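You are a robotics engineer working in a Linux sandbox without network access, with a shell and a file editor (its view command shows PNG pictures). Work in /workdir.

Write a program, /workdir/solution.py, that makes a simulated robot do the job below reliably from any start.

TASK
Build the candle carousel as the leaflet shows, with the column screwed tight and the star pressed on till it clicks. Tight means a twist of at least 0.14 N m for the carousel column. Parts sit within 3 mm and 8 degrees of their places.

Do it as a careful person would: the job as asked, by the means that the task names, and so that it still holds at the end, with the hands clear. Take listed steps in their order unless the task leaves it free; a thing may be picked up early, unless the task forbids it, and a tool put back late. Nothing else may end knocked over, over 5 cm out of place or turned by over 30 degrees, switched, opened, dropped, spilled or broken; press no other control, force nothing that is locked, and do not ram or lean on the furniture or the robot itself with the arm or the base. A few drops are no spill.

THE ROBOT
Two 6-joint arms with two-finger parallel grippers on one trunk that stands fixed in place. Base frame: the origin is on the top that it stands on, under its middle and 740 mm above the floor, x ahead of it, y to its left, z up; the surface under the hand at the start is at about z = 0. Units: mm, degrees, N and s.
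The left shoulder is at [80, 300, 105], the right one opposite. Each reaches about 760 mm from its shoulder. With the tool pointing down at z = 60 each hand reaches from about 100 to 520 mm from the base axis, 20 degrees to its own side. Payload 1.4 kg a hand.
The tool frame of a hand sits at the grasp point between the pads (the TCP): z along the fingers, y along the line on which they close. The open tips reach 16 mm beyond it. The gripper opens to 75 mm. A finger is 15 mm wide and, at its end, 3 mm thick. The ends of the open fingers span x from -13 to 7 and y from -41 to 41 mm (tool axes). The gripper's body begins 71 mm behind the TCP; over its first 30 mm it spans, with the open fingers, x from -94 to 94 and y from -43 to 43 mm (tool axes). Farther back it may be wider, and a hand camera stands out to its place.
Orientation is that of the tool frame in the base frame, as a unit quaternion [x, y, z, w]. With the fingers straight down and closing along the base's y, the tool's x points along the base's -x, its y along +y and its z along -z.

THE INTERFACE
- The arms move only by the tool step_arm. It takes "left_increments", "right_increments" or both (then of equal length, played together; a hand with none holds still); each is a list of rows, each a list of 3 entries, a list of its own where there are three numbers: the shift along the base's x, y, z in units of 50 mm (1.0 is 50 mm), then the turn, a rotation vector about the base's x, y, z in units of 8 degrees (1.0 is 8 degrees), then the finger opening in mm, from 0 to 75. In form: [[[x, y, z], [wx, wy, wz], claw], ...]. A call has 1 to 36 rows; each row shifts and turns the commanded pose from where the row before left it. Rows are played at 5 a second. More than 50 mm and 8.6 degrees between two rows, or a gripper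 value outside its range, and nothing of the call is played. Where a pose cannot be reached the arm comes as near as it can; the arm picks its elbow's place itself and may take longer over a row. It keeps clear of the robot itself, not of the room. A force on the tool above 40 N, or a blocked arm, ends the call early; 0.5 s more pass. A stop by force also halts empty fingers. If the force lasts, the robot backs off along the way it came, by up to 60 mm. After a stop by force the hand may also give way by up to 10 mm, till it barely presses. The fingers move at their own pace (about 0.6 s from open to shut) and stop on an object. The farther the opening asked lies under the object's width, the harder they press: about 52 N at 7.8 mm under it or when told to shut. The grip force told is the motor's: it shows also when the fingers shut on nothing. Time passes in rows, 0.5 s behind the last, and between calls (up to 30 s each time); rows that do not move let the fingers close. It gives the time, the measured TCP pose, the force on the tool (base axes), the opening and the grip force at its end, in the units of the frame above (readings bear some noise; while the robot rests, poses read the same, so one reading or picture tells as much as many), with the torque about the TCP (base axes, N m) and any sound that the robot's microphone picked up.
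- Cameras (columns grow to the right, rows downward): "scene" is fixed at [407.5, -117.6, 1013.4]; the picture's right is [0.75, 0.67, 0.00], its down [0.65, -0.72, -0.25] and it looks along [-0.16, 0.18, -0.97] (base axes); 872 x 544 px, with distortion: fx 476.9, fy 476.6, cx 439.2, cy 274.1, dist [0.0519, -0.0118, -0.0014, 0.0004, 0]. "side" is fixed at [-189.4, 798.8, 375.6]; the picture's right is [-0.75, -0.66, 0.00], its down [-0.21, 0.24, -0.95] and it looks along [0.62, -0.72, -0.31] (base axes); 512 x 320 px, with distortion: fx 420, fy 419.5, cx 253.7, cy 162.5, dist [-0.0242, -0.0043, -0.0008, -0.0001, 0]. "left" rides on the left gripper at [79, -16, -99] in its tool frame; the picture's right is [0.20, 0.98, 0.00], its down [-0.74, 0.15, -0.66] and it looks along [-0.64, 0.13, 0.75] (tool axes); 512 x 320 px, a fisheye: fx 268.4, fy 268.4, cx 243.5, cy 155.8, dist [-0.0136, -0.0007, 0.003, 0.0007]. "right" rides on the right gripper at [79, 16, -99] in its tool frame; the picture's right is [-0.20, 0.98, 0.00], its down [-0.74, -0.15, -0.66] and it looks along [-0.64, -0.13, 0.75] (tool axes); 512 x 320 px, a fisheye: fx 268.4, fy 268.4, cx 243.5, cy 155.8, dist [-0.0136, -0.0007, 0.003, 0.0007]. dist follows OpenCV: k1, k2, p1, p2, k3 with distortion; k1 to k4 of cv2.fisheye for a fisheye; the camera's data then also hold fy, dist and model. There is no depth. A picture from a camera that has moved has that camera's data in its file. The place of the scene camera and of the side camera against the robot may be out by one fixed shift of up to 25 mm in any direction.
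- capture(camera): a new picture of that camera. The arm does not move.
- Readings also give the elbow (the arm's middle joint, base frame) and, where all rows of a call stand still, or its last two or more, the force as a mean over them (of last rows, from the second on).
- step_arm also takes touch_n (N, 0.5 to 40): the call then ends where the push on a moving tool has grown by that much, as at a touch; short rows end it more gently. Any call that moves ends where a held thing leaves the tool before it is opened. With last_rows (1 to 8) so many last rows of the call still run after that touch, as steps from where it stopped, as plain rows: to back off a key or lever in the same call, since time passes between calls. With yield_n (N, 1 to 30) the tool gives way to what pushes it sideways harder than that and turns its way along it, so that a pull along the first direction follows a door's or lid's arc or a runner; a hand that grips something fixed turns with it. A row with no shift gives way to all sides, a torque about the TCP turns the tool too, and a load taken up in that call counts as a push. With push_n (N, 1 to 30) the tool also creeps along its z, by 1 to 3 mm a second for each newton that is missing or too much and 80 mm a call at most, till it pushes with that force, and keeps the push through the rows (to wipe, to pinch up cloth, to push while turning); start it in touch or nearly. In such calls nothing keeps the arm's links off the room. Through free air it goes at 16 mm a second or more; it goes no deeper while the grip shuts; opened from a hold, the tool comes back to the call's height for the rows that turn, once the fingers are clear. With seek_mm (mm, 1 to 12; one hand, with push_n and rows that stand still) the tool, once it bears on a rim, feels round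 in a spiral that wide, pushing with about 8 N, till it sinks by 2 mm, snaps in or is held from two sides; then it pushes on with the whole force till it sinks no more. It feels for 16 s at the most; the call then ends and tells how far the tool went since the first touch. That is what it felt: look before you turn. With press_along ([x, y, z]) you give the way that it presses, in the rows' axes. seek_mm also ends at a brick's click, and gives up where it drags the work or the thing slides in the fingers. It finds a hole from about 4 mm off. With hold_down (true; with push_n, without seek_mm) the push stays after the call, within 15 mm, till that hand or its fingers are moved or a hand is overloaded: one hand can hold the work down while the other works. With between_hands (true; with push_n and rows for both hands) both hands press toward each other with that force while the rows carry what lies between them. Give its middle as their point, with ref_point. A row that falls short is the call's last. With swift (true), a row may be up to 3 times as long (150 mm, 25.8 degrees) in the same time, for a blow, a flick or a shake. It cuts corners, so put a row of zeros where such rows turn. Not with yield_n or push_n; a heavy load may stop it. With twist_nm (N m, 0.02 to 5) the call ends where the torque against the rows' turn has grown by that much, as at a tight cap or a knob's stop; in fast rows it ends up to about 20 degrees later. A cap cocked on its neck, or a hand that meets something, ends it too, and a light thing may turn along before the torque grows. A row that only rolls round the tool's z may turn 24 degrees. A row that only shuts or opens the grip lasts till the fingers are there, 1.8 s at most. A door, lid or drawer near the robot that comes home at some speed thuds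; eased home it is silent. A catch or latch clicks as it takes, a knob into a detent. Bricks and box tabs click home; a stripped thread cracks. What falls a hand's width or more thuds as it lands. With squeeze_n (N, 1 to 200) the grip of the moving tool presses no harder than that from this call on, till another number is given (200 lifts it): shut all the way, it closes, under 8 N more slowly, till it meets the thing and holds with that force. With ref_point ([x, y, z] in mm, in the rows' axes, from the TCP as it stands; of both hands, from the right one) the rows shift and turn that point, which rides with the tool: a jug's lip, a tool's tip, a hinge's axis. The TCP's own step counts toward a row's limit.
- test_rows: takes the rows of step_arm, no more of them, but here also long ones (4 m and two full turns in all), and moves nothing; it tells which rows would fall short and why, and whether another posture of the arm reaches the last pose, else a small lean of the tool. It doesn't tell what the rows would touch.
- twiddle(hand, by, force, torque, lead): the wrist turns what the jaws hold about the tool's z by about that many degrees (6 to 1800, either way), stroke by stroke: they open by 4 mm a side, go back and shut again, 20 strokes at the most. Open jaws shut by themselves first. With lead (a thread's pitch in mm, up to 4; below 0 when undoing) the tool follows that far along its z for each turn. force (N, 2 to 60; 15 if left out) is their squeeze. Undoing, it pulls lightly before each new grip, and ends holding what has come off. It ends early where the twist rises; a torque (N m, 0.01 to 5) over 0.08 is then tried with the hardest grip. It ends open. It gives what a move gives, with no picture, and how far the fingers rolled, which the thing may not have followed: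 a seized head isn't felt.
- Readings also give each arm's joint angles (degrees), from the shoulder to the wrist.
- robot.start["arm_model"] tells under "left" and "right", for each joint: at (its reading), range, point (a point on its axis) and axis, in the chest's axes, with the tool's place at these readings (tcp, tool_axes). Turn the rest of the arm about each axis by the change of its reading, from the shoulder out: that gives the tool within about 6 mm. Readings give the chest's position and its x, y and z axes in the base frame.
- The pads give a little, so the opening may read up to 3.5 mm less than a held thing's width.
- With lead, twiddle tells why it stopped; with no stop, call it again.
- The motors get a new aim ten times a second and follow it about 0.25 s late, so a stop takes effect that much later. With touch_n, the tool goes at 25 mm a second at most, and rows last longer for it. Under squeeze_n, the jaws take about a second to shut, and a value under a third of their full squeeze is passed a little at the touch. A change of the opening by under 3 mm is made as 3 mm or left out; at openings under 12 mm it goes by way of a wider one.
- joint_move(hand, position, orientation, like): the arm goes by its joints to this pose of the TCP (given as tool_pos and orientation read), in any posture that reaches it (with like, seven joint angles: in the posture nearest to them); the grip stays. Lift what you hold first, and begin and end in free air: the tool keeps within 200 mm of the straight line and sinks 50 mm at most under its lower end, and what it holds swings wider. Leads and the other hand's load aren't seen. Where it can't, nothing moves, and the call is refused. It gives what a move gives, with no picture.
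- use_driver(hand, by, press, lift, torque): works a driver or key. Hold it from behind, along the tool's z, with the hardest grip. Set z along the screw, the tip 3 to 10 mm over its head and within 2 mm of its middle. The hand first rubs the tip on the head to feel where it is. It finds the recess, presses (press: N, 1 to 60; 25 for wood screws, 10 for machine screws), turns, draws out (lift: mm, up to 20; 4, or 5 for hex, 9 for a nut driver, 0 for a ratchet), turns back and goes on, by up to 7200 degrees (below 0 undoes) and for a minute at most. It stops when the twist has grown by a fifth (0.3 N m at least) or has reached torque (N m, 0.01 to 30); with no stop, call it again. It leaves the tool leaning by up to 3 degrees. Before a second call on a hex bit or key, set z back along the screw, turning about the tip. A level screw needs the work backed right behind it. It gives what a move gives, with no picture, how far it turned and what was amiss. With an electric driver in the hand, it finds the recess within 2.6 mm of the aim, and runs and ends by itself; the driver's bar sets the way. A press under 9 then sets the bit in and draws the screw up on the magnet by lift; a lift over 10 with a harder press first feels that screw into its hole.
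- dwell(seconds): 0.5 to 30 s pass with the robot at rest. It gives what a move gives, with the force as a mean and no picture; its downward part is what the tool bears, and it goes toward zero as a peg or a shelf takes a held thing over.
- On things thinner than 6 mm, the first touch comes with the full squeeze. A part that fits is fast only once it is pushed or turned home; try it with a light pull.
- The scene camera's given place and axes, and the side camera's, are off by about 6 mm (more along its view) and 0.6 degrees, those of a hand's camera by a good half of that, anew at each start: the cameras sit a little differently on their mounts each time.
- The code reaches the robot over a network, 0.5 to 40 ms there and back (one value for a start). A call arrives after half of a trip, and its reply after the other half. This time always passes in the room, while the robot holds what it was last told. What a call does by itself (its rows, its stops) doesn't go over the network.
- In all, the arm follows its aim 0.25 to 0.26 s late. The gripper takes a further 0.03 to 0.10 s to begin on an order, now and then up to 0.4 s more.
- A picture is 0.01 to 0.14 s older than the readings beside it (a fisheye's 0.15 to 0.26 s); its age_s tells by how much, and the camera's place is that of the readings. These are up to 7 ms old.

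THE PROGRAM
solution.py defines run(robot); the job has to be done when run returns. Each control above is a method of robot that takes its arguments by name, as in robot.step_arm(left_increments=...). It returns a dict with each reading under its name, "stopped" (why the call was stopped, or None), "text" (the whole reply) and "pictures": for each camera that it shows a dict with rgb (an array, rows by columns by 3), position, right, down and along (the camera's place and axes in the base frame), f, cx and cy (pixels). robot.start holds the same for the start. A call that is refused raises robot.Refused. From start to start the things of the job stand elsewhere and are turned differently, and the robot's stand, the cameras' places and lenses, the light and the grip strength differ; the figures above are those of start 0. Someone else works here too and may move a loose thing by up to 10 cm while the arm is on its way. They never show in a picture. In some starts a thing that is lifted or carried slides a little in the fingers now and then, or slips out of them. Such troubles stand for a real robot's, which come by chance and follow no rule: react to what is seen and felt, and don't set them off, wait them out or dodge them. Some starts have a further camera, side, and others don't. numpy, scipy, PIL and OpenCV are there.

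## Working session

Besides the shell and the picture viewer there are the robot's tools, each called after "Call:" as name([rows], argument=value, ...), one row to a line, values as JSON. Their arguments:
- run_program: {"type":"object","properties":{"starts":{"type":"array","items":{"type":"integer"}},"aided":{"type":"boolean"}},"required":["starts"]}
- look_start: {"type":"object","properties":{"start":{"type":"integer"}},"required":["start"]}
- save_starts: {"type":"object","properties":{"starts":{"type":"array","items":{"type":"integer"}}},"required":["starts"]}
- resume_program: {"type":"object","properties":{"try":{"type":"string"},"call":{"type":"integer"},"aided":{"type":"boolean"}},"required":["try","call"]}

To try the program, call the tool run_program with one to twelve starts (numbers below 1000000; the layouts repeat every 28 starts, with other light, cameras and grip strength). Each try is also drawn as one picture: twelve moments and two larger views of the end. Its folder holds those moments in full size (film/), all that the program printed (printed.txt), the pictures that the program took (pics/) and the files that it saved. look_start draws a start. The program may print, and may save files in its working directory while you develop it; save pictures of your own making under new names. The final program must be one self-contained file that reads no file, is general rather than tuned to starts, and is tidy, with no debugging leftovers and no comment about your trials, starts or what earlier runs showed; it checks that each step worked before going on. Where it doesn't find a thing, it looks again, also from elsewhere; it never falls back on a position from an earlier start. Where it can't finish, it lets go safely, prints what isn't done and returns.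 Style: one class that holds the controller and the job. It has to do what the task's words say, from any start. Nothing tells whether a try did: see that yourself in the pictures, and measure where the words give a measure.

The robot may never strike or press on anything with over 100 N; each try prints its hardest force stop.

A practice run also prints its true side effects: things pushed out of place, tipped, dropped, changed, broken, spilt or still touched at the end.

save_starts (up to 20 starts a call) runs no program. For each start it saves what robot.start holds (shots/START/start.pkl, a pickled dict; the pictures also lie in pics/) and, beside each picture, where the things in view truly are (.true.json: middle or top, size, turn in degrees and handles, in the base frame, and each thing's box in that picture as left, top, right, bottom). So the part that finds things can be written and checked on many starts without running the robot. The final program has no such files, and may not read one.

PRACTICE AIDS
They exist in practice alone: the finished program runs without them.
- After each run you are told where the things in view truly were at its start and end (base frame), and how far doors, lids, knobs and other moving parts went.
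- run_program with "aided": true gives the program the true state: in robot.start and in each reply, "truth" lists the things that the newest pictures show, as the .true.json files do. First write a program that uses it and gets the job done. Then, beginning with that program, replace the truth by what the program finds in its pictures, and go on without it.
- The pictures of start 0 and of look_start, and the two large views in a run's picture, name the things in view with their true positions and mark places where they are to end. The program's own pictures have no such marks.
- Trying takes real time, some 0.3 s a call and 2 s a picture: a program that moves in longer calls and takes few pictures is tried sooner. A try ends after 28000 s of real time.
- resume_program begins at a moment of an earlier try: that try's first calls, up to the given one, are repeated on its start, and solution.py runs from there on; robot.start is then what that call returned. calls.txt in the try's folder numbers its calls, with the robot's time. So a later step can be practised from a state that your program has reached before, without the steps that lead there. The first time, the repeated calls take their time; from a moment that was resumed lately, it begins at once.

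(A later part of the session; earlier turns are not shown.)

View /workdir/tmp/a.png

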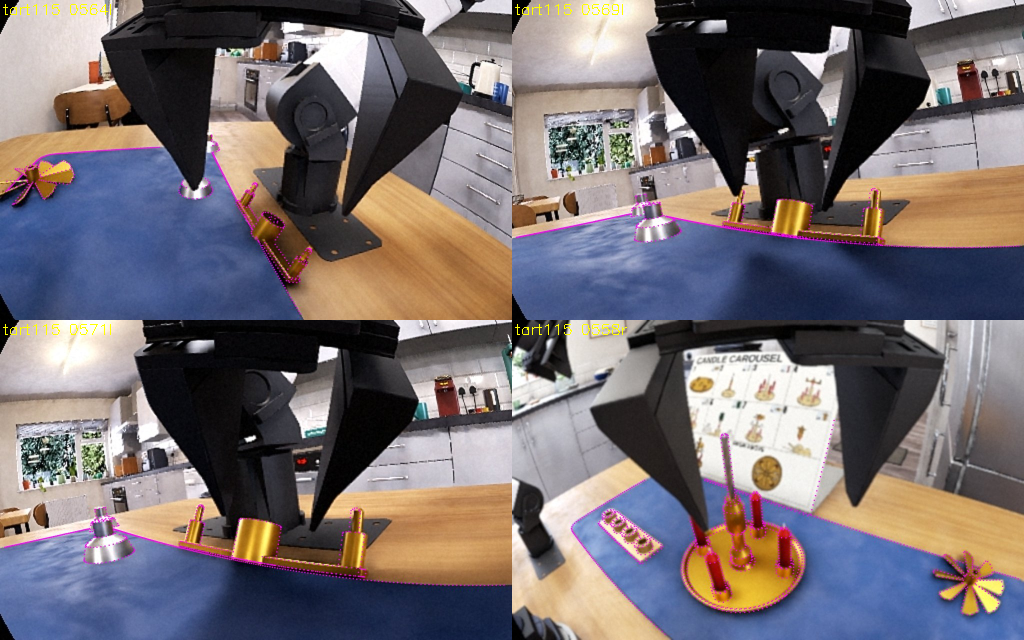

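View /workdir/runs/038_start115/film.png

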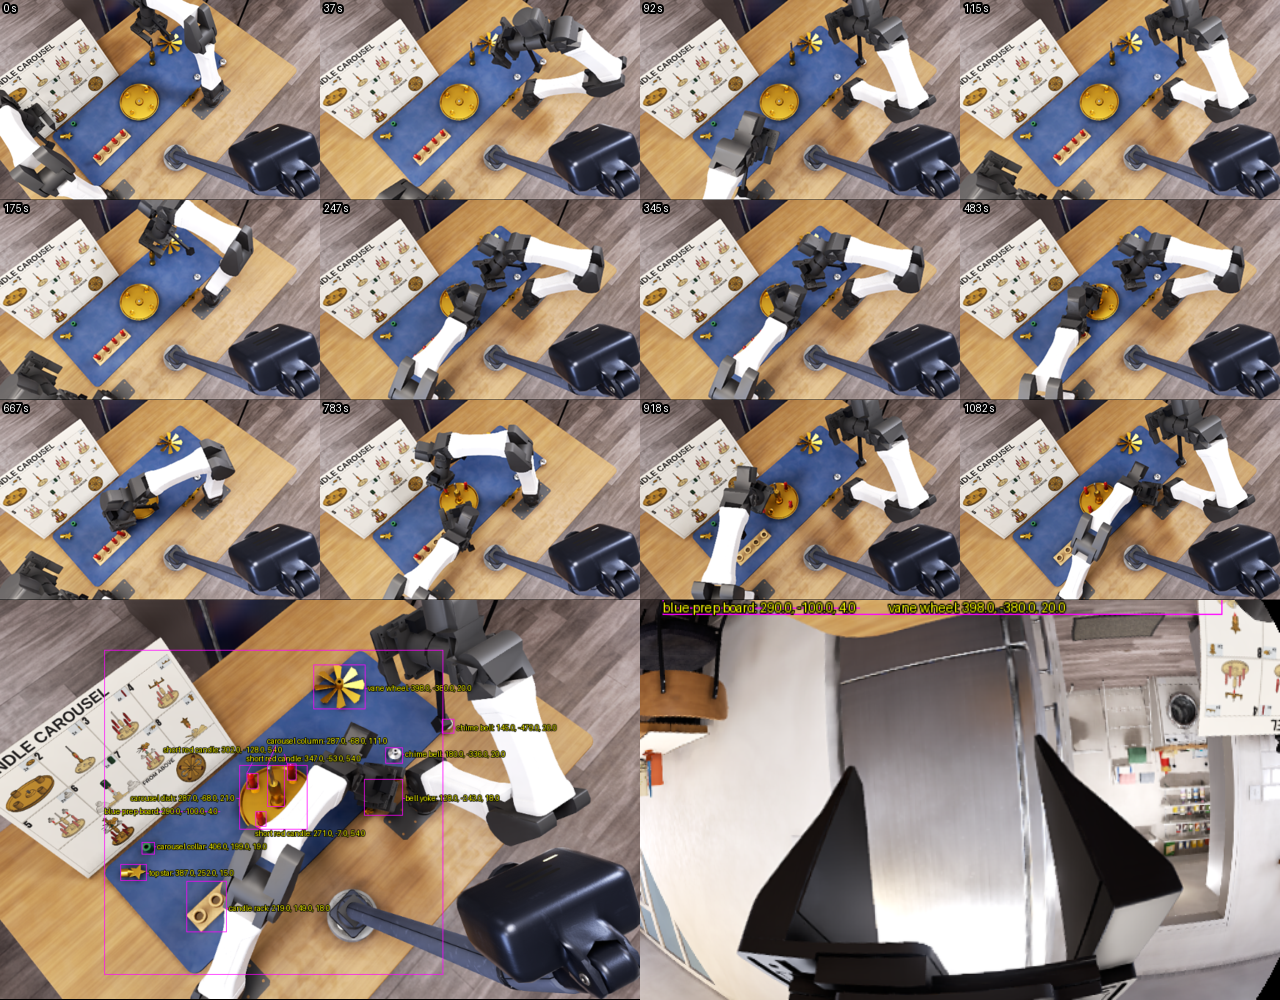

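```bash
cd /workdir && wc -l src/*.py && ls runs | tail -15
```

```text
   363 src/a_geometry.py
   155 src/b_parts.py
   264 src/c_see.py
   317 src/d_move.py
   309 src/e_find.py
   544 src/f_job.py
  1952 total
037_start44
037_start63
037_start64
038_start112
038_start113
038_start115
038_start121
038_start123
038_start124
038_start126
038_start129
038_start130
038_start131
038_start132
038_start136
```

```bash
cd /workdir && cat src/d_move.py
```

```text
    # ------------------------------------------------------------ room to move

    @staticmethod
    def angles(hand, T):
        """The joint readings at which the hand is truly at T."""
        offset, sag, play = hand.errors
        q = inverse(hand.arm, inv(hand.parent.local) @ T @ inv(hand.local)) - offset - play
        return q - sag * loads(hand.arm, q)

    @staticmethod
    def balls(hand, q, opening=None, load=None):
        """Balls that cover the arm, the hand and its load (a thing and its pose in the hand).

        The fingers' heels are covered also where they are once the fingers have shut on a part.
        """
        opening = hand.gap if opening is None else opening
        offset, sag, _ = hand.errors
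        tool, points, axes = forward(hand.arm, q + offset + sag * loads(hand.arm, q))
        finger = np.vstack([FINGER_BALLS, FINGER_BALLS[-8:] - (0, 9, 0, 0)]) + (0, opening / 2, 0, 0)
        own = [finger, finger * (1, -1, 1, 1), PALM_BALLS, CAMERA_BALLS * (1, -hand.sign, 1, 1)]
        if load is not None:
            skin = carry(load[1], load[0].kind.body.skin)
            own.append(np.c_[skin, np.ones(len(skin))][::len(skin) // 40 + 1])
        own = np.vstack(own)
        links = [points[..., a, :] + t * (points[..., a + 1, :] - points[..., a, :])
                 for a, t in [(0, 0), *product((1, 2), (0, 0.2, 0.4, 0.6, 0.8)), (3, 0)]]
        links.append(points[..., 4, :] + 18 * hand.sign * axes[..., 4, :])
        centres = np.concatenate([carry(tool @ hand.local, own[:, :3]), np.stack(links, -2)], -2)
        return carry(hand.parent.local, centres), np.r_[own[:, 3], np.full(len(links), 43.0)]

    def other(self, hand):
        return self.right if hand is self.left else self.left

    @staticmethod
    def load(hand):
        """What a hand holds, if anything, with its pose in the hand."""
        return hand.held and (hand.held, hand.held.local)

    def surroundings(self, hand, without=(), other_at=None):
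        """What a hand has to keep clear of: the things, the mast and the other arm at some angles."""
        skins = [carry(self.pose(thing), thing.kind.body.skin) for thing in self.things
                 if thing.parent not in self.hands and thing is not self.mat and thing not in without]
        other = self.other(hand)
        postures = np.atleast_2d(other.q if other_at is None else other_at)
        centres, radii = self.balls(other, postures, 75, self.load(other))
        kept = (radii > 11) | (np.arange(len(radii)) % 8 == 0)
        robot = np.c_[centres[:, kept].reshape(-1, 3), np.tile(radii[kept], len(centres))]
        return Record(tree=cKDTree(np.vstack(skins)), robot=robot, margin=9 if self.troubles else 18,
                      mat=inv(self.pose(self.mat)))

    @staticmethod
    def room(around, centres, radii):
        """The distance of each ball from the things and the robot, and from the table or the mat."""
        things = around.tree.query(centres, distance_upper_bound=85)[0]
        mast = norm(centres[..., :2]) - 55
        flat = centres.reshape(-1, 3)
        squares = np.sum(flat ** 2, 1)[:, None] - 2 * flat @ around.robot[:, :3].T + np.sum(around.robot[:, :3] ** 2, 1)
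        robot = (np.sqrt(abs(squares)) - around.robot[:, 3]).min(1).reshape(things.shape) - around.margin
        beyond = abs(carry(around.mat, centres) - (0, 0, 4)) - (400, 150, 4)
        ground = np.minimum(centres[..., 2], norm(np.maximum(beyond, 0)) + np.minimum(beyond.max(-1), 0))
        return np.minimum(np.minimum(things, robot), mast) - radii, ground - radii

    def clearance(self, hand, q, around, opening=None, load=None, low=False):
        """The least room round the arm at some angles. With low, the fingers may all but touch the table."""
        centres, radii = self.balls(hand, q, opening, load)
        things, ground = self.room(around, centres[:, :-13], radii[:-13])
        elbow = self.room(around, centres[:, -10:], radii[-10:])[0]
        own = norm(centres[:, :-13, None] - centres[:, None, -13:-8]).min(2) - radii[:-13] - 55
        ground = ground * np.where(low & (radii[:-13] < 10), 4, 1)
        return np.min([things.min(1), ground.min(1), elbow.min(1), own.min(1)], 0)

    @staticmethod
    def slack(hand, q):
        """How far the joints are from their limits, and from postures that the arm could not take.

        The wrist bends down less far when it is also bent to a side.
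        """
        limits = np.minimum(q - hand.arm.limits[0], hand.arm.limits[1] - q).min(-1)
        wrist = 93 - np.minimum(abs(q[..., 4] - 90) / 5, 7) - q[..., 3] - hand.errors[0, 3]
        return np.min([limits, wrist] + [abs(q - posture).max(-1) - 6 for posture in hand.refused], 0)

    def strain(self, hand, poses, around, opening=None, load=None, low=False, wish=14.0, spare=4.0):
        """The cost of each row of tool poses: infinite if one is out of reach or touches something."""
        q = self.angles(hand, poses)
        slack = self.slack(hand, q).min(-1)
        costs, fit = np.full(slack.shape, np.inf), slack > spare
        if fit.any():
            batches = np.array_split(q[fit].reshape(-1, 6), fit.sum() // 100 + 1)
            room = np.concatenate([self.clearance(hand, batch, around, opening, load, low) for batch in batches])
            room = room.reshape(fit.sum(), -1).min(1)
            wrist = np.sum(((q[fit][:, 0, 4:] - (90, 0)) / (45, 130)) ** 2, 1)
            stretch = np.maximum((58 - q[fit][..., 2].min(1)) / 12, 0) ** 2
            crowding = 6 * np.maximum(1 - room / wish, 0) ** 2
            costs[fit] = np.where(room > spare * 0.6, crowding + 8 / slack[fit] + wrist + stretch, np.inf)
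        return costs

    def varied(self, costs):
        """Costs with some chance in them after a trouble, so that the next attempt goes another way."""
        return costs + self.dice.uniform(0, min(len(self.troubles), 3), costs.shape)

    def way(self, hand, a, b, step):
        """Angles from a to b, so close that no part of the hand goes more than a step between them."""
        moved = norm(np.diff(self.balls(hand, np.linspace(a, b, 4))[0], axis=0)).sum(0).max()
        return np.linspace(a, b, int(max(moved / step, abs(b - a).max() / 6)) + 2)

    def waypoints(self, hand, ends):
        """Joint angles worth passing: drawn back or lifted from either end, folded up, and strewn between."""
        dice = np.random.default_rng(0)
        lift, back = grid((0, 35, 80, 140), (0, 45, 100))[1:].T
        drawn = frame(np.outer(lift, UP)) @ forward(hand.arm, ends)[0][:, None] @ frame(-np.outer(back, UP))
        folded = np.c_[np.linspace(*ends[:, 0], 3), np.tile(self.folded(hand)[1:], (3, 1))]
        between = ends[0] + dice.uniform(-0.5, 1.5, (130, 1)).clip(0, 1) * (ends[1] - ends[0])
        widths = dice.uniform(0.2, 1.2, (130, 1))
        strewn = between + widths * dice.normal((0, -22, -4, 6, 0, 0), (14, 20, 16, 18, 6, 10), (130, 6))
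        points = np.vstack([inverse(hand.arm, drawn).reshape(-1, 6), folded, strewn])
        return points[self.slack(hand, points) > 4]

    def route(self, hand, goal):
        """Corners of a free way in joint space from where the hand is to a goal, if there is one."""
        around, load, ends = self.surroundings(hand), self.load(hand), np.array([hand.q, goal])
        tight, tips = self.clearance(hand, ends, around, load=load), forward(hand.arm, ends)[0][:, :3, 3]

        def clear(q, margin):
            away = norm(forward(hand.arm, q)[0][:, None, :3, 3] - tips)
            needed = np.minimum((tight - 2 + margin / 150 * away).min(1), margin)
            return self.clearance(hand, q, around, load=load) > needed

        points = self.waypoints(hand, ends)
        for margin in (22, 10):
            nodes = np.vstack([ends, points[clear(points, margin)]])
            lengths, passed = norm((nodes[:, None] - nodes) * (6, 6, 5, 3, 2, 1)) + 25, set()
            for _ in range(150):
                before, path = dijkstra(lengths, indices=1, return_predecessors=True)[1], [0]
                while path[-1] > 1 or len(path) == 1:
                    path.append(before[path[-1]])
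                if path[-1] < 0:
                    break
                for a, b in zip(path, path[1:]):
                    if (a, b) not in passed and not all(
                            clear(self.way(hand, nodes[a], nodes[b], step), margin).all() for step in (60, 10)):
                        lengths[a, b] = lengths[b, a] = np.inf
                        lengths[[node for node in (a, b) if node > 1]] += 30
                        break
                    passed.add((a, b))
                else:
                    return nodes[path]
        return None

    # ------------------------------------------------------------ moving

    def play(self, hand, commands, **options):
        """Sends commanded joint angles as rows; returns why it stopped, if it did."""
        rows = []
        for T in forward(hand.arm, np.clip(commands, *hand.arm.limits + [[0.5], [-0.5]]))[0]:
            shift, spin = T[:3, 3] - hand.aim[:3, 3], rotvec(T[:3, :3] @ hand.aim[:3, :3].T)
            count = int(max(norm(shift) / 48, norm(spin) / 8.4)) + 1
            rows += [[(shift / count / 50).tolist(), (spin / count / 8).tolist(), float(hand.opening)]] * count
            hand.aim = T
        for first in range(0, len(rows), 36):
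            reply = self.read(self.robot.step_arm(**{hand.side + "_increments": rows[first:first + 36]}, **options))
            self.clicks += len(re.findall("heard.*(click|snap)", reply["text"]))
            if reply["stopped"] or any("out of reach" in key for key in reply):
                hand.aim = forward(hand.arm, hand.q)[0]
                return reply["stopped"] or "out of reach"
        return None

    def follow(self, hand, path, extra=0.0, free=True, **options):
        """Takes the joints along a path, leading each by its sag and friction, and then lets the lead go.

        After a long move the arm is given time to stop swinging.
        """
        start, path = hand.q, np.array([hand.q, *path])
        if abs(np.diff(path, axis=0)).max() > 25:
            raise RuntimeError(f"out of the {hand.name}'s reach")
        offset, sag, friction = hand.lag.T
        rests = path - offset - sag * loads(hand.arm, path)
        heading, commands = np.zeros(6), []
        for step, rest in zip(np.diff(path, axis=0), rests[1:]):
            heading = np.where(abs(step) > 0.01, np.sign(step), heading)
            if not commands:
                commands.append(rests[0] + heading * friction * 0.8)
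            commands.append(rest + heading * (friction + extra))
        stopped = self.play(hand, commands + [commands[-1], rests[-1]], **options)
        if free and not stopped and abs(path[-1] - start).max() > 12:
            self.read(self.robot.dwell(seconds=0.5))
        miss = hand.q - path[-1]
        if stopped == "out of reach" and abs(miss).max() > 1.5:
            hand.refused += [hand.q, path[-1]]
        if free and (stopped not in (None, "out of reach") or abs(miss).max() > 4):
            raise RuntimeError(f"the {hand.name} was held up: {stopped}")
        if free and not stopped:
            self.learn_lag(hand, path[-1] - start, heading, miss - heading * extra)
        return stopped

    @staticmethod
    def learn_lag(hand, moved, heading, miss):
        """Updates each joint's offset, sag and friction from how far it came to rest off its aim."""
        hand.lag_doubt[:, 0, 0] += min(0.008 * norm(moved), 0.3) ** 2 + 0.05 ** 2
        hand.lag_doubt[:, 2, 2] += min(0.002 * norm(moved), 0.05) ** 2
        H = np.c_[np.ones(6), hand.loads, -heading]
        PH = np.einsum("jab,jb->ja", hand.lag_doubt, H)
        gain = PH / (np.sum(PH * H, 1) + SCATTER ** 2)[:, None] * (abs(moved) > 0.3)[:, None]
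        hand.lag += gain * miss.clip(-1.2, 1.2)[:, None]
        hand.lag_doubt -= gain[:, :, None] * PH[:, None]
        hand.lag[:, 0] += 0.4 * miss * (heading == 0)
        bias = hand.lag[:, 0] + hand.lag[:, 1] * hand.loads
        hand.lag[:, 0] += bias.clip(-1.8, 1.8) - bias
        hand.lag[:, 2] = hand.lag[:, 2].clip(0.1, 1.5)

    def travel(self, hand, goal):
        """Goes round everything to some joint angles."""
        if abs(goal - hand.q).max() < 1.5:
            return
        corners, path = self.route(hand, goal), []
        if corners is None:
            raise RuntimeError(f"no free way for the {hand.name}")
        for a, b in zip(corners, corners[1:]):
            path += list(a + np.outer(eased(len(self.way(hand, a, b, 32))), b - a))
        self.follow(hand, path)

    def slide(self, hand, T, step=8.0, **options):
        """Takes the hand straight to a pose."""
        start = self.pose(hand)
        change = np.r_[T[:3, 3] - start[:3, 3], rotvec(T[:3, :3] @ start[:3, :3].T)]
        count = int(max(norm(change[:3]) / step, norm(change[3:]) / 5)) + 2
        path = self.angles(hand, np.array([nudge(start, change * t) for t in np.linspace(0, 1, count + 1)[1:]]))
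        if self.slack(hand, path[-1]) < 0:
            raise RuntimeError(f"out of the {hand.name}'s reach")
        return self.follow(hand, path, **options)

    def trim(self, hand, goal, point, weights, tries=8):
        """Steps single joints till the weighted error of a point in the hand is under 1 in every row.

        A joint moves in jumps and sticks again a little off its aim, so as few are moved as will do.
        Returns whether it had to move.
        """
        extra, choices = np.zeros(6), grid(*[(0, 1)] * 6)[1:]
        for attempt in range(tries):
            J = weights @ jacobian(hand.arm, hand.q, carry(forward(hand.arm, hand.q)[0], point))
            error = J @ (goal - hand.q)
            if abs(error).max() < 1:
                return attempt > 0
            used = J * choices[:, None]
            across = np.swapaxes(used, 1, 2)
            steps = np.linalg.solve(across @ used + 0.05 * np.eye(6), (across @ error)[..., None])[..., 0]
            steps = np.sign(steps) * np.maximum(abs(steps), 0.32) * choices
            costs = np.sum((error - steps @ J.T) ** 2, 1) + 0.4 * choices @ np.sum((J * SCATTER) ** 2, 0)
            if abs(error[:3]).max() < 1 and costs.min() > error @ error:
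                return attempt > 0
            step, before = steps[costs.argmin()], hand.q
            self.follow(hand, before + np.outer((1 / 2, 1), step), extra)
            extra = np.where((step != 0) & ((hand.q - before) * np.sign(step) < 0.1), extra + 0.12, 0)
        if abs(J @ (goal - hand.q)).max() > 2.2:
            hand.refused.append(goal)
            raise RuntimeError(f"something is in the way of the {hand.name}")
        return True

    def press(self, hand, point, forces, done):
        """Bears straight down at a point of the hand with one force after another, till a test is passed.

        Each joint is led by as much as it gives under its share, so that the hand keeps its attitude.
        """
        offset, sag, friction = hand.lag.T
        rest = hand.q - offset - sag * hand.loads
        levers = jacobian(hand.arm, hand.q, carry(forward(hand.arm, hand.q)[0], point))[2] / RAD / 1000
        for force in forces:
            lead = -levers * force / STIFFNESS
            if done() or self.play(hand, [rest + lead + np.clip(lead, -friction, friction) / 2] * 2):
                return

    def grip(self, hand, opening, **options):
        """Opens or shuts the fingers."""
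        hand.opening = opening
        rows = [[[0, 0, 0], [0, 0, 0], float(opening)]] * (1 if opening else 4)
        self.read(self.robot.step_arm(**{hand.side + "_increments": rows}, **options))

    def stand_off(self, hand, goal):
        """Goes to some joint angles in free air; empty fingers then open wide, out of the camera's way."""
        self.travel(hand, goal)
        if not hand.held and hand.opening < 75:
            self.grip(hand, 75)

    @staticmethod
    def folded(hand, outward=15):
        """The joint angles of an arm that is folded up and turned outward."""
        return np.array([outward * hand.sign * np.sign(hand.arm.axes[0, 2]), -42, 100, 70, 90, 0])

    def park(self, hand, outward=15):
        """Folds an arm up and turns it away from the work."""
        self.stand_off(hand, self.folded(hand, outward))

    def watch(self, hand, target, distances, elevations, across=None, worker_at=None, without=()):
        """Brings a hand's camera to a place with a free view of a point, if so wished across a direction.

        Tells whether there is such a place.
        """
        towards = target - hand.arm.points[0]
        bearing = np.arctan2(towards[1], towards[0]) / RAD
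        distance, elevation, azimuth = grid(distances, elevations, bearing + np.arange(-75, 76, 15)).T
        sights = (turn(azimuth) @ turn(elevation, (0, 1, 0)))[:, :3, 0]
        poses = pointing(azimuth - 8 * hand.sign, 60 - elevation)
        poses[:, :3, 3] = target - distance[:, None] * sights - poses[:, :3, :3] @ hand.eye.local[:3, 3]
        costs = self.strain(hand, poses[:, None], self.surroundings(hand, other_at=worker_at), 75, wish=35)
        around = self.surroundings(hand, without, worker_at)
        around.robot, around.margin = around.robot[around.robot[:, 3] > 11], 0
        rays = target - sights[:, None] * np.arange(25, 200, 8)[:, None]
        costs += np.maximum(12 - self.room(around, rays, 0)[0].min(1), 0) / 2
        costs += abs(distance - distances[0]) / 50 + abs(elevation - elevations[0]) / 25
        if across is not None:
            costs += 6 * (unit(sights[:, :2]) @ unit(across[:2])) ** 2
        for index in np.argsort(self.varied(costs))[:min(np.isfinite(costs).sum(), 12):3]:
            goal = self.angles(hand, poses[index])
            if self.route(hand, goal) is not None:
                self.stand_off(hand, goal)
                return True
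        return False
```

```bash
cd /workdir && cat src/f_job.py | head -290
```

```text
    # ------------------------------------------------------------ planning

    def drawn_back(self):
        """The step from a grip to where the hand comes from and goes to; a shorter one will do after a trouble."""
        return frame(-UP * (30 if self.troubles else 45))

    def grip_costs(self, hand, part, poses, around, lift, mask, askew=0):
        """The cost of each grip (where the mask is set) on a part at each pose, with the way to and from it.

        Near the table the fingers could shut on a neighbour, so there they are checked open and shut.
        """
        tools = poses[:, None] @ grips(part.kind, askew)[mask]
        rows = np.stack([tools, tools @ self.drawn_back(), frame(lift * UP) @ tools], 2)
        costs = np.full((len(poses),) + mask.shape, np.inf)
        if mask.any():
            opened = self.strain(hand, rows, around, part.kind.width + 18, low=True)
            low = np.isfinite(opened) & (tools[..., 2, 3] < 50)
            opened[low] += self.strain(hand, tools[low][:, None], around, part.kind.width, low=True, spare=3) / 20
            costs[:, mask] = opened
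        return self.varied(costs)

    @staticmethod
    def alike(costs, period):
        """Each grip's least cost when the part may be turned about its axis by its period."""
        return np.tile(costs.reshape(*costs.shape[:-1], -1, period // 15).min(-2), 360 // period)

    def plan(self, part, seat):
        """Chooses a hand and a grip that bring a part to its seat, or else to a stop from where one can."""
        fit, loose, plans, ends = fitting(part.kind), not self.entered(part, seat), [], []
        here, period = self.pose(part)[None], part.kind.period if loose else 360
        seats = self.pose(seat.host) @ seat.poses if loose else self.place_of(part, seat)[None]
        skews, best_skews = np.array([0] if part.parent else [0, -14, 14, -28, 28]), {}
        for hand in self.hands:
            around = self.surroundings(hand, [part], self.folded(self.other(hand)))
            taking = [self.grip_costs(hand, part, here, around, 30 * loose, fit & fitting(part.kind, askew), askew)[0]
                      + abs(askew) / 2 for askew in skews]
            taking, best_skews[hand.side] = np.min(taking, 0), skews[np.argmin(taking, 0)]
            giving = self.grip_costs(hand, part, seats, around, seat.above * loose, fit)
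            giving = self.alike(giving + seat.costs[:len(seats), None, None], period).min(0)
            giving += seat.tilt_costs[:, None] + 1.5 * self.troubles.count(hand)
            plans.append((taking + giving, hand, None))
            ends.append((hand, around, taking, giving))
        if min(plan[0].min() for plan in plans) > 7:
            stops = self.stops(part) if loose else seats @ turn(np.arange(-75, 76, 15))
            onward = np.min([self.grip_costs(hand, part, stops, around, 30 * loose, fit & np.isfinite(giving)) + giving
                             for hand, around, _, giving in ends], (0, 2, 3))
            for hand, around, taking, _ in ends:
                useful = fit & np.isfinite(self.alike(taking, period))
                leaving = self.alike(self.grip_costs(hand, part, stops, around, 30 * loose, useful), period)
                plans += [(rest + (taking + costs) / 3 + 3, hand, stop)
                          for rest, costs, stop in zip(onward, leaving, stops)]
        costs, hand, stop = min(plans, key=lambda plan: plan[0].min())
        if np.isinf(costs.min()):
            raise RuntimeError(f"no grip brings the {part.name} to its place")
        best = np.unravel_index(costs.argmin(), costs.shape)
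        return hand, grips(part.kind, best_skews[hand.side][best])[best], stop

    def stops(self, part):
        """Free places on the mat where a part can be put down, upright or lying as it does."""
        body, mat = part.kind.body, self.pose(self.mat)
        dice = np.random.default_rng(1)
        lying = min(part.kind.rests, key=lambda tilt: abs(np.cos(tilt * RAD) - self.pose(part)[2, 2]))
        tilts = dice.choice([part.kind.rests[0], lying, lying], 600)
        poses = turn(dice.uniform(0, 360, 600)) @ turn(tilts, (1, 0, 0)) @ frame(-body.middle)
        poses[:, :3, 3] += carry(mat, dice.uniform((-390, -140, 8), (390, 140, 8), (600, 3)))
        poses[:, 2, 3] += mat[2, 3] + 8 - carry(poses, body.skin)[..., 2].min(1)
        skins = carry(poses, body.skin[::5])
        free = self.surroundings(self.left, [part]).tree.query(skins, distance_upper_bound=40)[0].min(1) > 25
        free &= (abs(carry(inv(mat), skins)[..., :2]) < (385, 135)).all((1, 2))
        free &= norm(poses[:, :2, 3] - self.pose(self.dish)[:2, 3]) > 110
        return poses[free][:100]

    def turned_to_suit(self, hand, poses, lift, costs=0.0):
        """Of the poses in which the held part may be put down, the one that suits the arm best."""
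        part = hand.held
        poses = poses @ turn(np.arange(0, 360, part.kind.period))[:, None]
        tools = poses @ inv(part.local)
        rows = np.stack([tools, tools @ self.drawn_back(), frame(lift * UP) @ tools], 2)
        around = self.surroundings(hand, other_at=self.folded(self.other(hand)))
        costs = costs + self.strain(hand, rows, around, part.kind.width + 16, low=True, spare=2)
        return poses.reshape(-1, 4, 4)[costs.argmin()] if np.isfinite(costs.min()) else None

    # ------------------------------------------------------------ handling

    def pick(self, hand, part, grip):
        """Takes a part, looking at it on the way in."""
        self.park(self.other(hand))
        self.grip(hand, part.kind.width + 18)
        self.travel(hand, self.angles(hand, self.pose(part) @ grip @ self.drawn_back()))
        self.look([hand], part, search=[part])
        tools, around = self.pose(part) @ grip @ frame(-np.outer((4, 25), UP)), self.surroundings(hand, [part])
        if np.isinf(self.strain(hand, tools[None], around, hand.opening, low=True, spare=2)[0]):
            raise RuntimeError(f"the {part.name} needs another grip")
        self.slide(hand, self.pose(part) @ grip @ frame(-16 * UP))
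        self.look([hand], part)
        self.slide(hand, self.pose(part) @ grip @ frame(-3 * UP), 4)
        self.home_in(hand, part, grip)
        self.grip(hand, 0, squeeze_n=20)
        self.take_over(hand, part)

    def lift(self, hand):
        """Lifts the held part clear and makes sure that it has come along."""
        self.slide(hand, frame(30 * UP) @ self.pose(hand), 5)
        self.check_hold(hand)
        self.look([hand], hand.held)

    def home_in(self, hand, part, grip):
        """Trims the open hand into a grip."""
        weights = np.diag(1 / np.array([1.3, 1.3, 1.1, 2, 2, 2]))
        for _ in range(3):
            self.trim(hand, self.angles(hand, self.pose(part) @ grip), PAD, weights)
            self.look([hand], part)
            if norm(carry(self.pose(hand), PAD) - carry(self.pose(part) @ grip, PAD)) < 2.2:
                return

    def take_over(self, hand, part):
        """Takes a part as held: the pads have drawn its axis into their middle plane."""
        if not self.between_pads(hand, part):
            raise RuntimeError(f"the {hand.name} has missed the {part.name}")
        hand.held = part
        self.attach(part, hand, self.pose(part))
        axis, origin = part.local[:3, 2], part.local[:3, 3]
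        middle = origin + axis * ((PAD - origin) @ axis)
        part.local = frame(middle * (1, 0, 1), swing(axis, unit(axis * (1, 0, 1)))) @ frame(-middle) @ part.local
        self.loosen(part, (1, 0.3, 1, 0.7, 2, 2), PAD, afresh=True)

    @staticmethod
    def between_pads(hand, part):
        return -4.5 < hand.gap - part.kind.width < 1.3

    def check_hold(self, hand):
        if not self.between_pads(hand, hand.held):
            raise RuntimeError(f"the {hand.held.name} has slipped from the {hand.name}")

    def release(self, hand, host=None):
        """Opens the fingers and draws them back."""
        part, hand.held = hand.held, None
        self.attach(part, host, self.pose(part))
        self.grip(hand, part.kind.width + 16)
        self.slide(hand, self.pose(hand) @ self.drawn_back() @ frame(3 * UP), 6)

    def put_down(self, hand, stops):
        """Sets the held part down on the mat, at the best of some places."""
        part, stop = hand.held, self.turned_to_suit(hand, stops, 30)
        if stop is None:
            raise RuntimeError(f"no place to put the {part.name} down")
        self.travel(hand, self.angles(hand, frame(30 * UP) @ stop @ inv(part.local)))
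        self.look([hand], part)
        self.check_hold(hand)
        self.slide(hand, frame(7 * UP) @ stop @ inv(part.local))
        self.slide(hand, frame(-3 * UP) @ stop @ inv(part.local), 2.5, free=False)
        self.release(hand)
        self.lay(part, self.pose(part))
        self.look([hand], part)

    def place_of(self, part, seat):
        """The pose on a seat that is nearest to a part's."""
        T = self.pose(part)
        places = [unspun(part.kind, place, T) for place in self.pose(seat.host) @ seat.poses]
        return min(places, key=lambda place: norm(place[:3, 3] - T[:3, 3]) - 30 * place[:3, 0] @ T[:3, 0])

    def aim_of(self, hand, seat, height):
        """The hand's pose that has its part so high over the seat."""
        return self.place_of(hand.held, seat) @ frame(height * UP) @ inv(hand.held.local)

    def offset(self, part, seat):
        """Where a part's foot is against its seat."""
        return (inv(self.place_of(part, seat)) @ self.pose(part))[:3, 3]

    def entered(self, part, seat):
        """Whether a part is past the mouth of its seat."""
        offset = self.offset(part, seat)
        return -15 < offset[2] < seat.entry - 2.5 and norm(offset[:2]) < (2.5 if offset[2] > seat.entry - 5 else 5)

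    def line_up(self, hand, seat):
        """Trims the hand till the shoulder alone would lower its part into the seat's mouth.

        Only two cameras tell how deep the part sits in the hand, so it is searched for anew at first.
        After each miss it aims a little to another side.
        """
        part, ahead = hand.held, unit((self.pose(hand) - self.pose(hand.eye))[:2, 3])
        aside = frame((*DITHER[part.misses % len(DITHER)] @ [ahead, ahead[::-1] * (-1, 1)], 0))
        for step in range(14):
            self.loosen(part, (0.3, 0.1, 0.3, 0.15, 0.4, 0.3), PAD)
            self.look(self.hands, seat.host, part, search=[] if step else [part])
            self.check_hold(hand)
            goal = self.angles(hand, aside @ self.aim_of(hand, seat, seat.entry - 0.5))
            mouth = carry(part.local, seat.mouth * UP)
            arc = jacobian(hand.arm, goal, carry(forward(hand.arm, goal)[0], mouth))[:3, 1]
            goal[1] += 7 / arc[2]
            weights = np.eye(6)
            weights[:2, 2] = -arc[:2] / arc[2]
            weights /= np.array([0.75, 0.75, 2.5, 1.4, 1.4, 2.5])[:, None]
            if not self.trim(hand, goal, mouth, weights, 10):
                return arc[2]
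        raise RuntimeError(f"the {part.name} does not come into line")

    def come_over(self, hand, seat):
        """Brings the held part over its seat, and the other hand's camera to the side of it."""
        part = hand.held
        lift, back = grid((20, 0, 45), (70, 45, 20, 0)).T
        for near in (False, True):
            pose = self.turned_to_suit(hand, self.pose(seat.host) @ seat.poses, seat.above, seat.costs)
            if pose is None:
                raise RuntimeError(f"the {part.name} sits badly in the {hand.name}")
            chosen, tool = inv(self.pose(seat.host)) @ pose, pose @ inv(part.local)
            if not near:
                tools = frame(np.outer(seat.above + lift, UP)) @ tool @ frame(-np.outer(back, UP))
                costs = self.strain(hand, tools[:, None], self.surroundings(hand), load=self.load(hand), wish=30)
                self.travel(hand, self.angles(hand, tools[np.argmin(costs - back / 40)]))
                self.check_hold(hand)
                self.look([hand], part)
        self.stand_by(hand, seat, pose)
        self.travel(hand, self.angles(hand, frame(seat.above * UP) @ self.pose(seat.host) @ chosen @ inv(part.local)))

    def stand_by(self, hand, seat, pose):
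        """Lets the other hand watch the seat, across the working hand's line of sight."""
        other, tool = self.other(hand), pose @ inv(hand.held.local)
        tools = np.array([frame(seat.above * UP) @ tool, tool, tool @ frame(-50 * UP)])
        way = np.vstack([self.angles(hand, tools), hand.q])
        target = carry(pose, (max(seat.entry - 20, seat.entry / 2) + seat.mouth) * UP)
        sight = target - (frame(seat.entry * UP) @ tool @ hand.eye.local)[:3, 3]
        self.watch(other, target, (220, 260, 300), (18, 30, 8, 42), sight, way, [seat.host])
        self.review(self.hands, self.dish, seat.host, hand.held)

    def review(self, hands, *wanted, search=()):
        """Looks at the carousel after a touch.

        A part may have given in the fingers, the dish may have shifted, and the yoke rocks and spins freely.
        """
        self.loosen(self.dish, (0.8, 0.8, 0.05, 0.15, 0.15, 0.7))
        for thing in self.things:
            if self.rides_on(thing.parent, self.column):
                self.loosen(thing, (0.2, 0.2, 0.1, 1, 1, 2))
            elif thing.parent in self.hands:
                self.loosen(thing, (0.7, 0.2, 0.7, 0.5, 1.5, 1), PAD)
        spinning = [thing for thing in wanted if thing is self.yoke and thing.parent is self.column]
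        self.look(hands, *wanted, search=[*spinning, *search])

    def enter(self, hand, seat):
        """Lowers the held part into the mouth of its seat."""
        part, rate = hand.held, self.line_up(hand, seat)
        drop = self.offset(part, seat)[2] - seat.entry + 3
        path = list(hand.q + np.outer(np.linspace(0.25, 1, 4), (0, -drop / rate, 0, 0, 0, 0)))
        deeper = [self.angles(hand, self.aim_of(hand, seat, seat.entry - depth)) for depth in (3, 5, 7, 9)]
        self.follow(hand, path + [path[-1] + q - deeper[0] for q in deeper[1:]], free=False)
        if seat.host is not self.yoke:
            mouth = carry(part.local, seat.mouth * UP)
            self.press(hand, mouth, (3, 5, 8), lambda: self.offset(part, seat)[2] < seat.entry - 4)
        self.review(self.hands, seat.host, part)

    def lower(self, hand, seat):
        """Guides a part down to its seat for as long as it is seen to have entered.

        A bell takes the yoke round to its proper place, but stays short of bearing on it, which could
        throw the other bell off.
        """
        part, before, rocking = hand.held, np.inf, seat.host is self.yoke
        turning, depth = (self.yoke, 1.5) if rocking else (part, -3)
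        for step in range(9):
            self.check_hold(hand)
            height, T = self.offset(part, seat)[2], self.pose(turning)
            twist = angle(T[:3, 2], T[:3, 0], self.place_of(turning, turning.seat)[:3, 0])
            down = (step or rocking) and (height < depth + 4.5 or before - 0.5 < height < 6)
            if down and abs(twist) < 2 or not self.entered(part, seat):
                return
            stuck = height > max(before - 1, 6)
            aim, before = self.aim_of(hand, seat, height - 25 if height > 32 else depth), height
            self.slide(hand, T @ turn(twist * rocking) @ inv(T) @ aim, 3, free=False)
            self.review(self.hands, seat.host, part, search=[part] if stuck else [])

    def insert(self, hand, seat):
        """Gets the held part down on its seat, lifting it off again after a miss."""
        part = hand.held
        for _ in range(5):
            if not self.entered(part, seat):
                self.enter(hand, seat)
            self.lower(hand, seat)
            if self.entered(part, seat):
                return
            part.misses += 1
            self.slide(hand, self.aim_of(hand, seat, seat.entry + 12), 4, free=False)
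            self.review(self.hands, seat.host, part)
        raise RuntimeError(f"the {part.name} does not go in")

    def fetch(self, part, seat):
        """Gets a part into a hand that can bring it to its seat."""
        for _ in range(4):
            hand, grip, stop = self.plan(part, seat)
            self.worker, loose = hand, not self.entered(part, seat)
```

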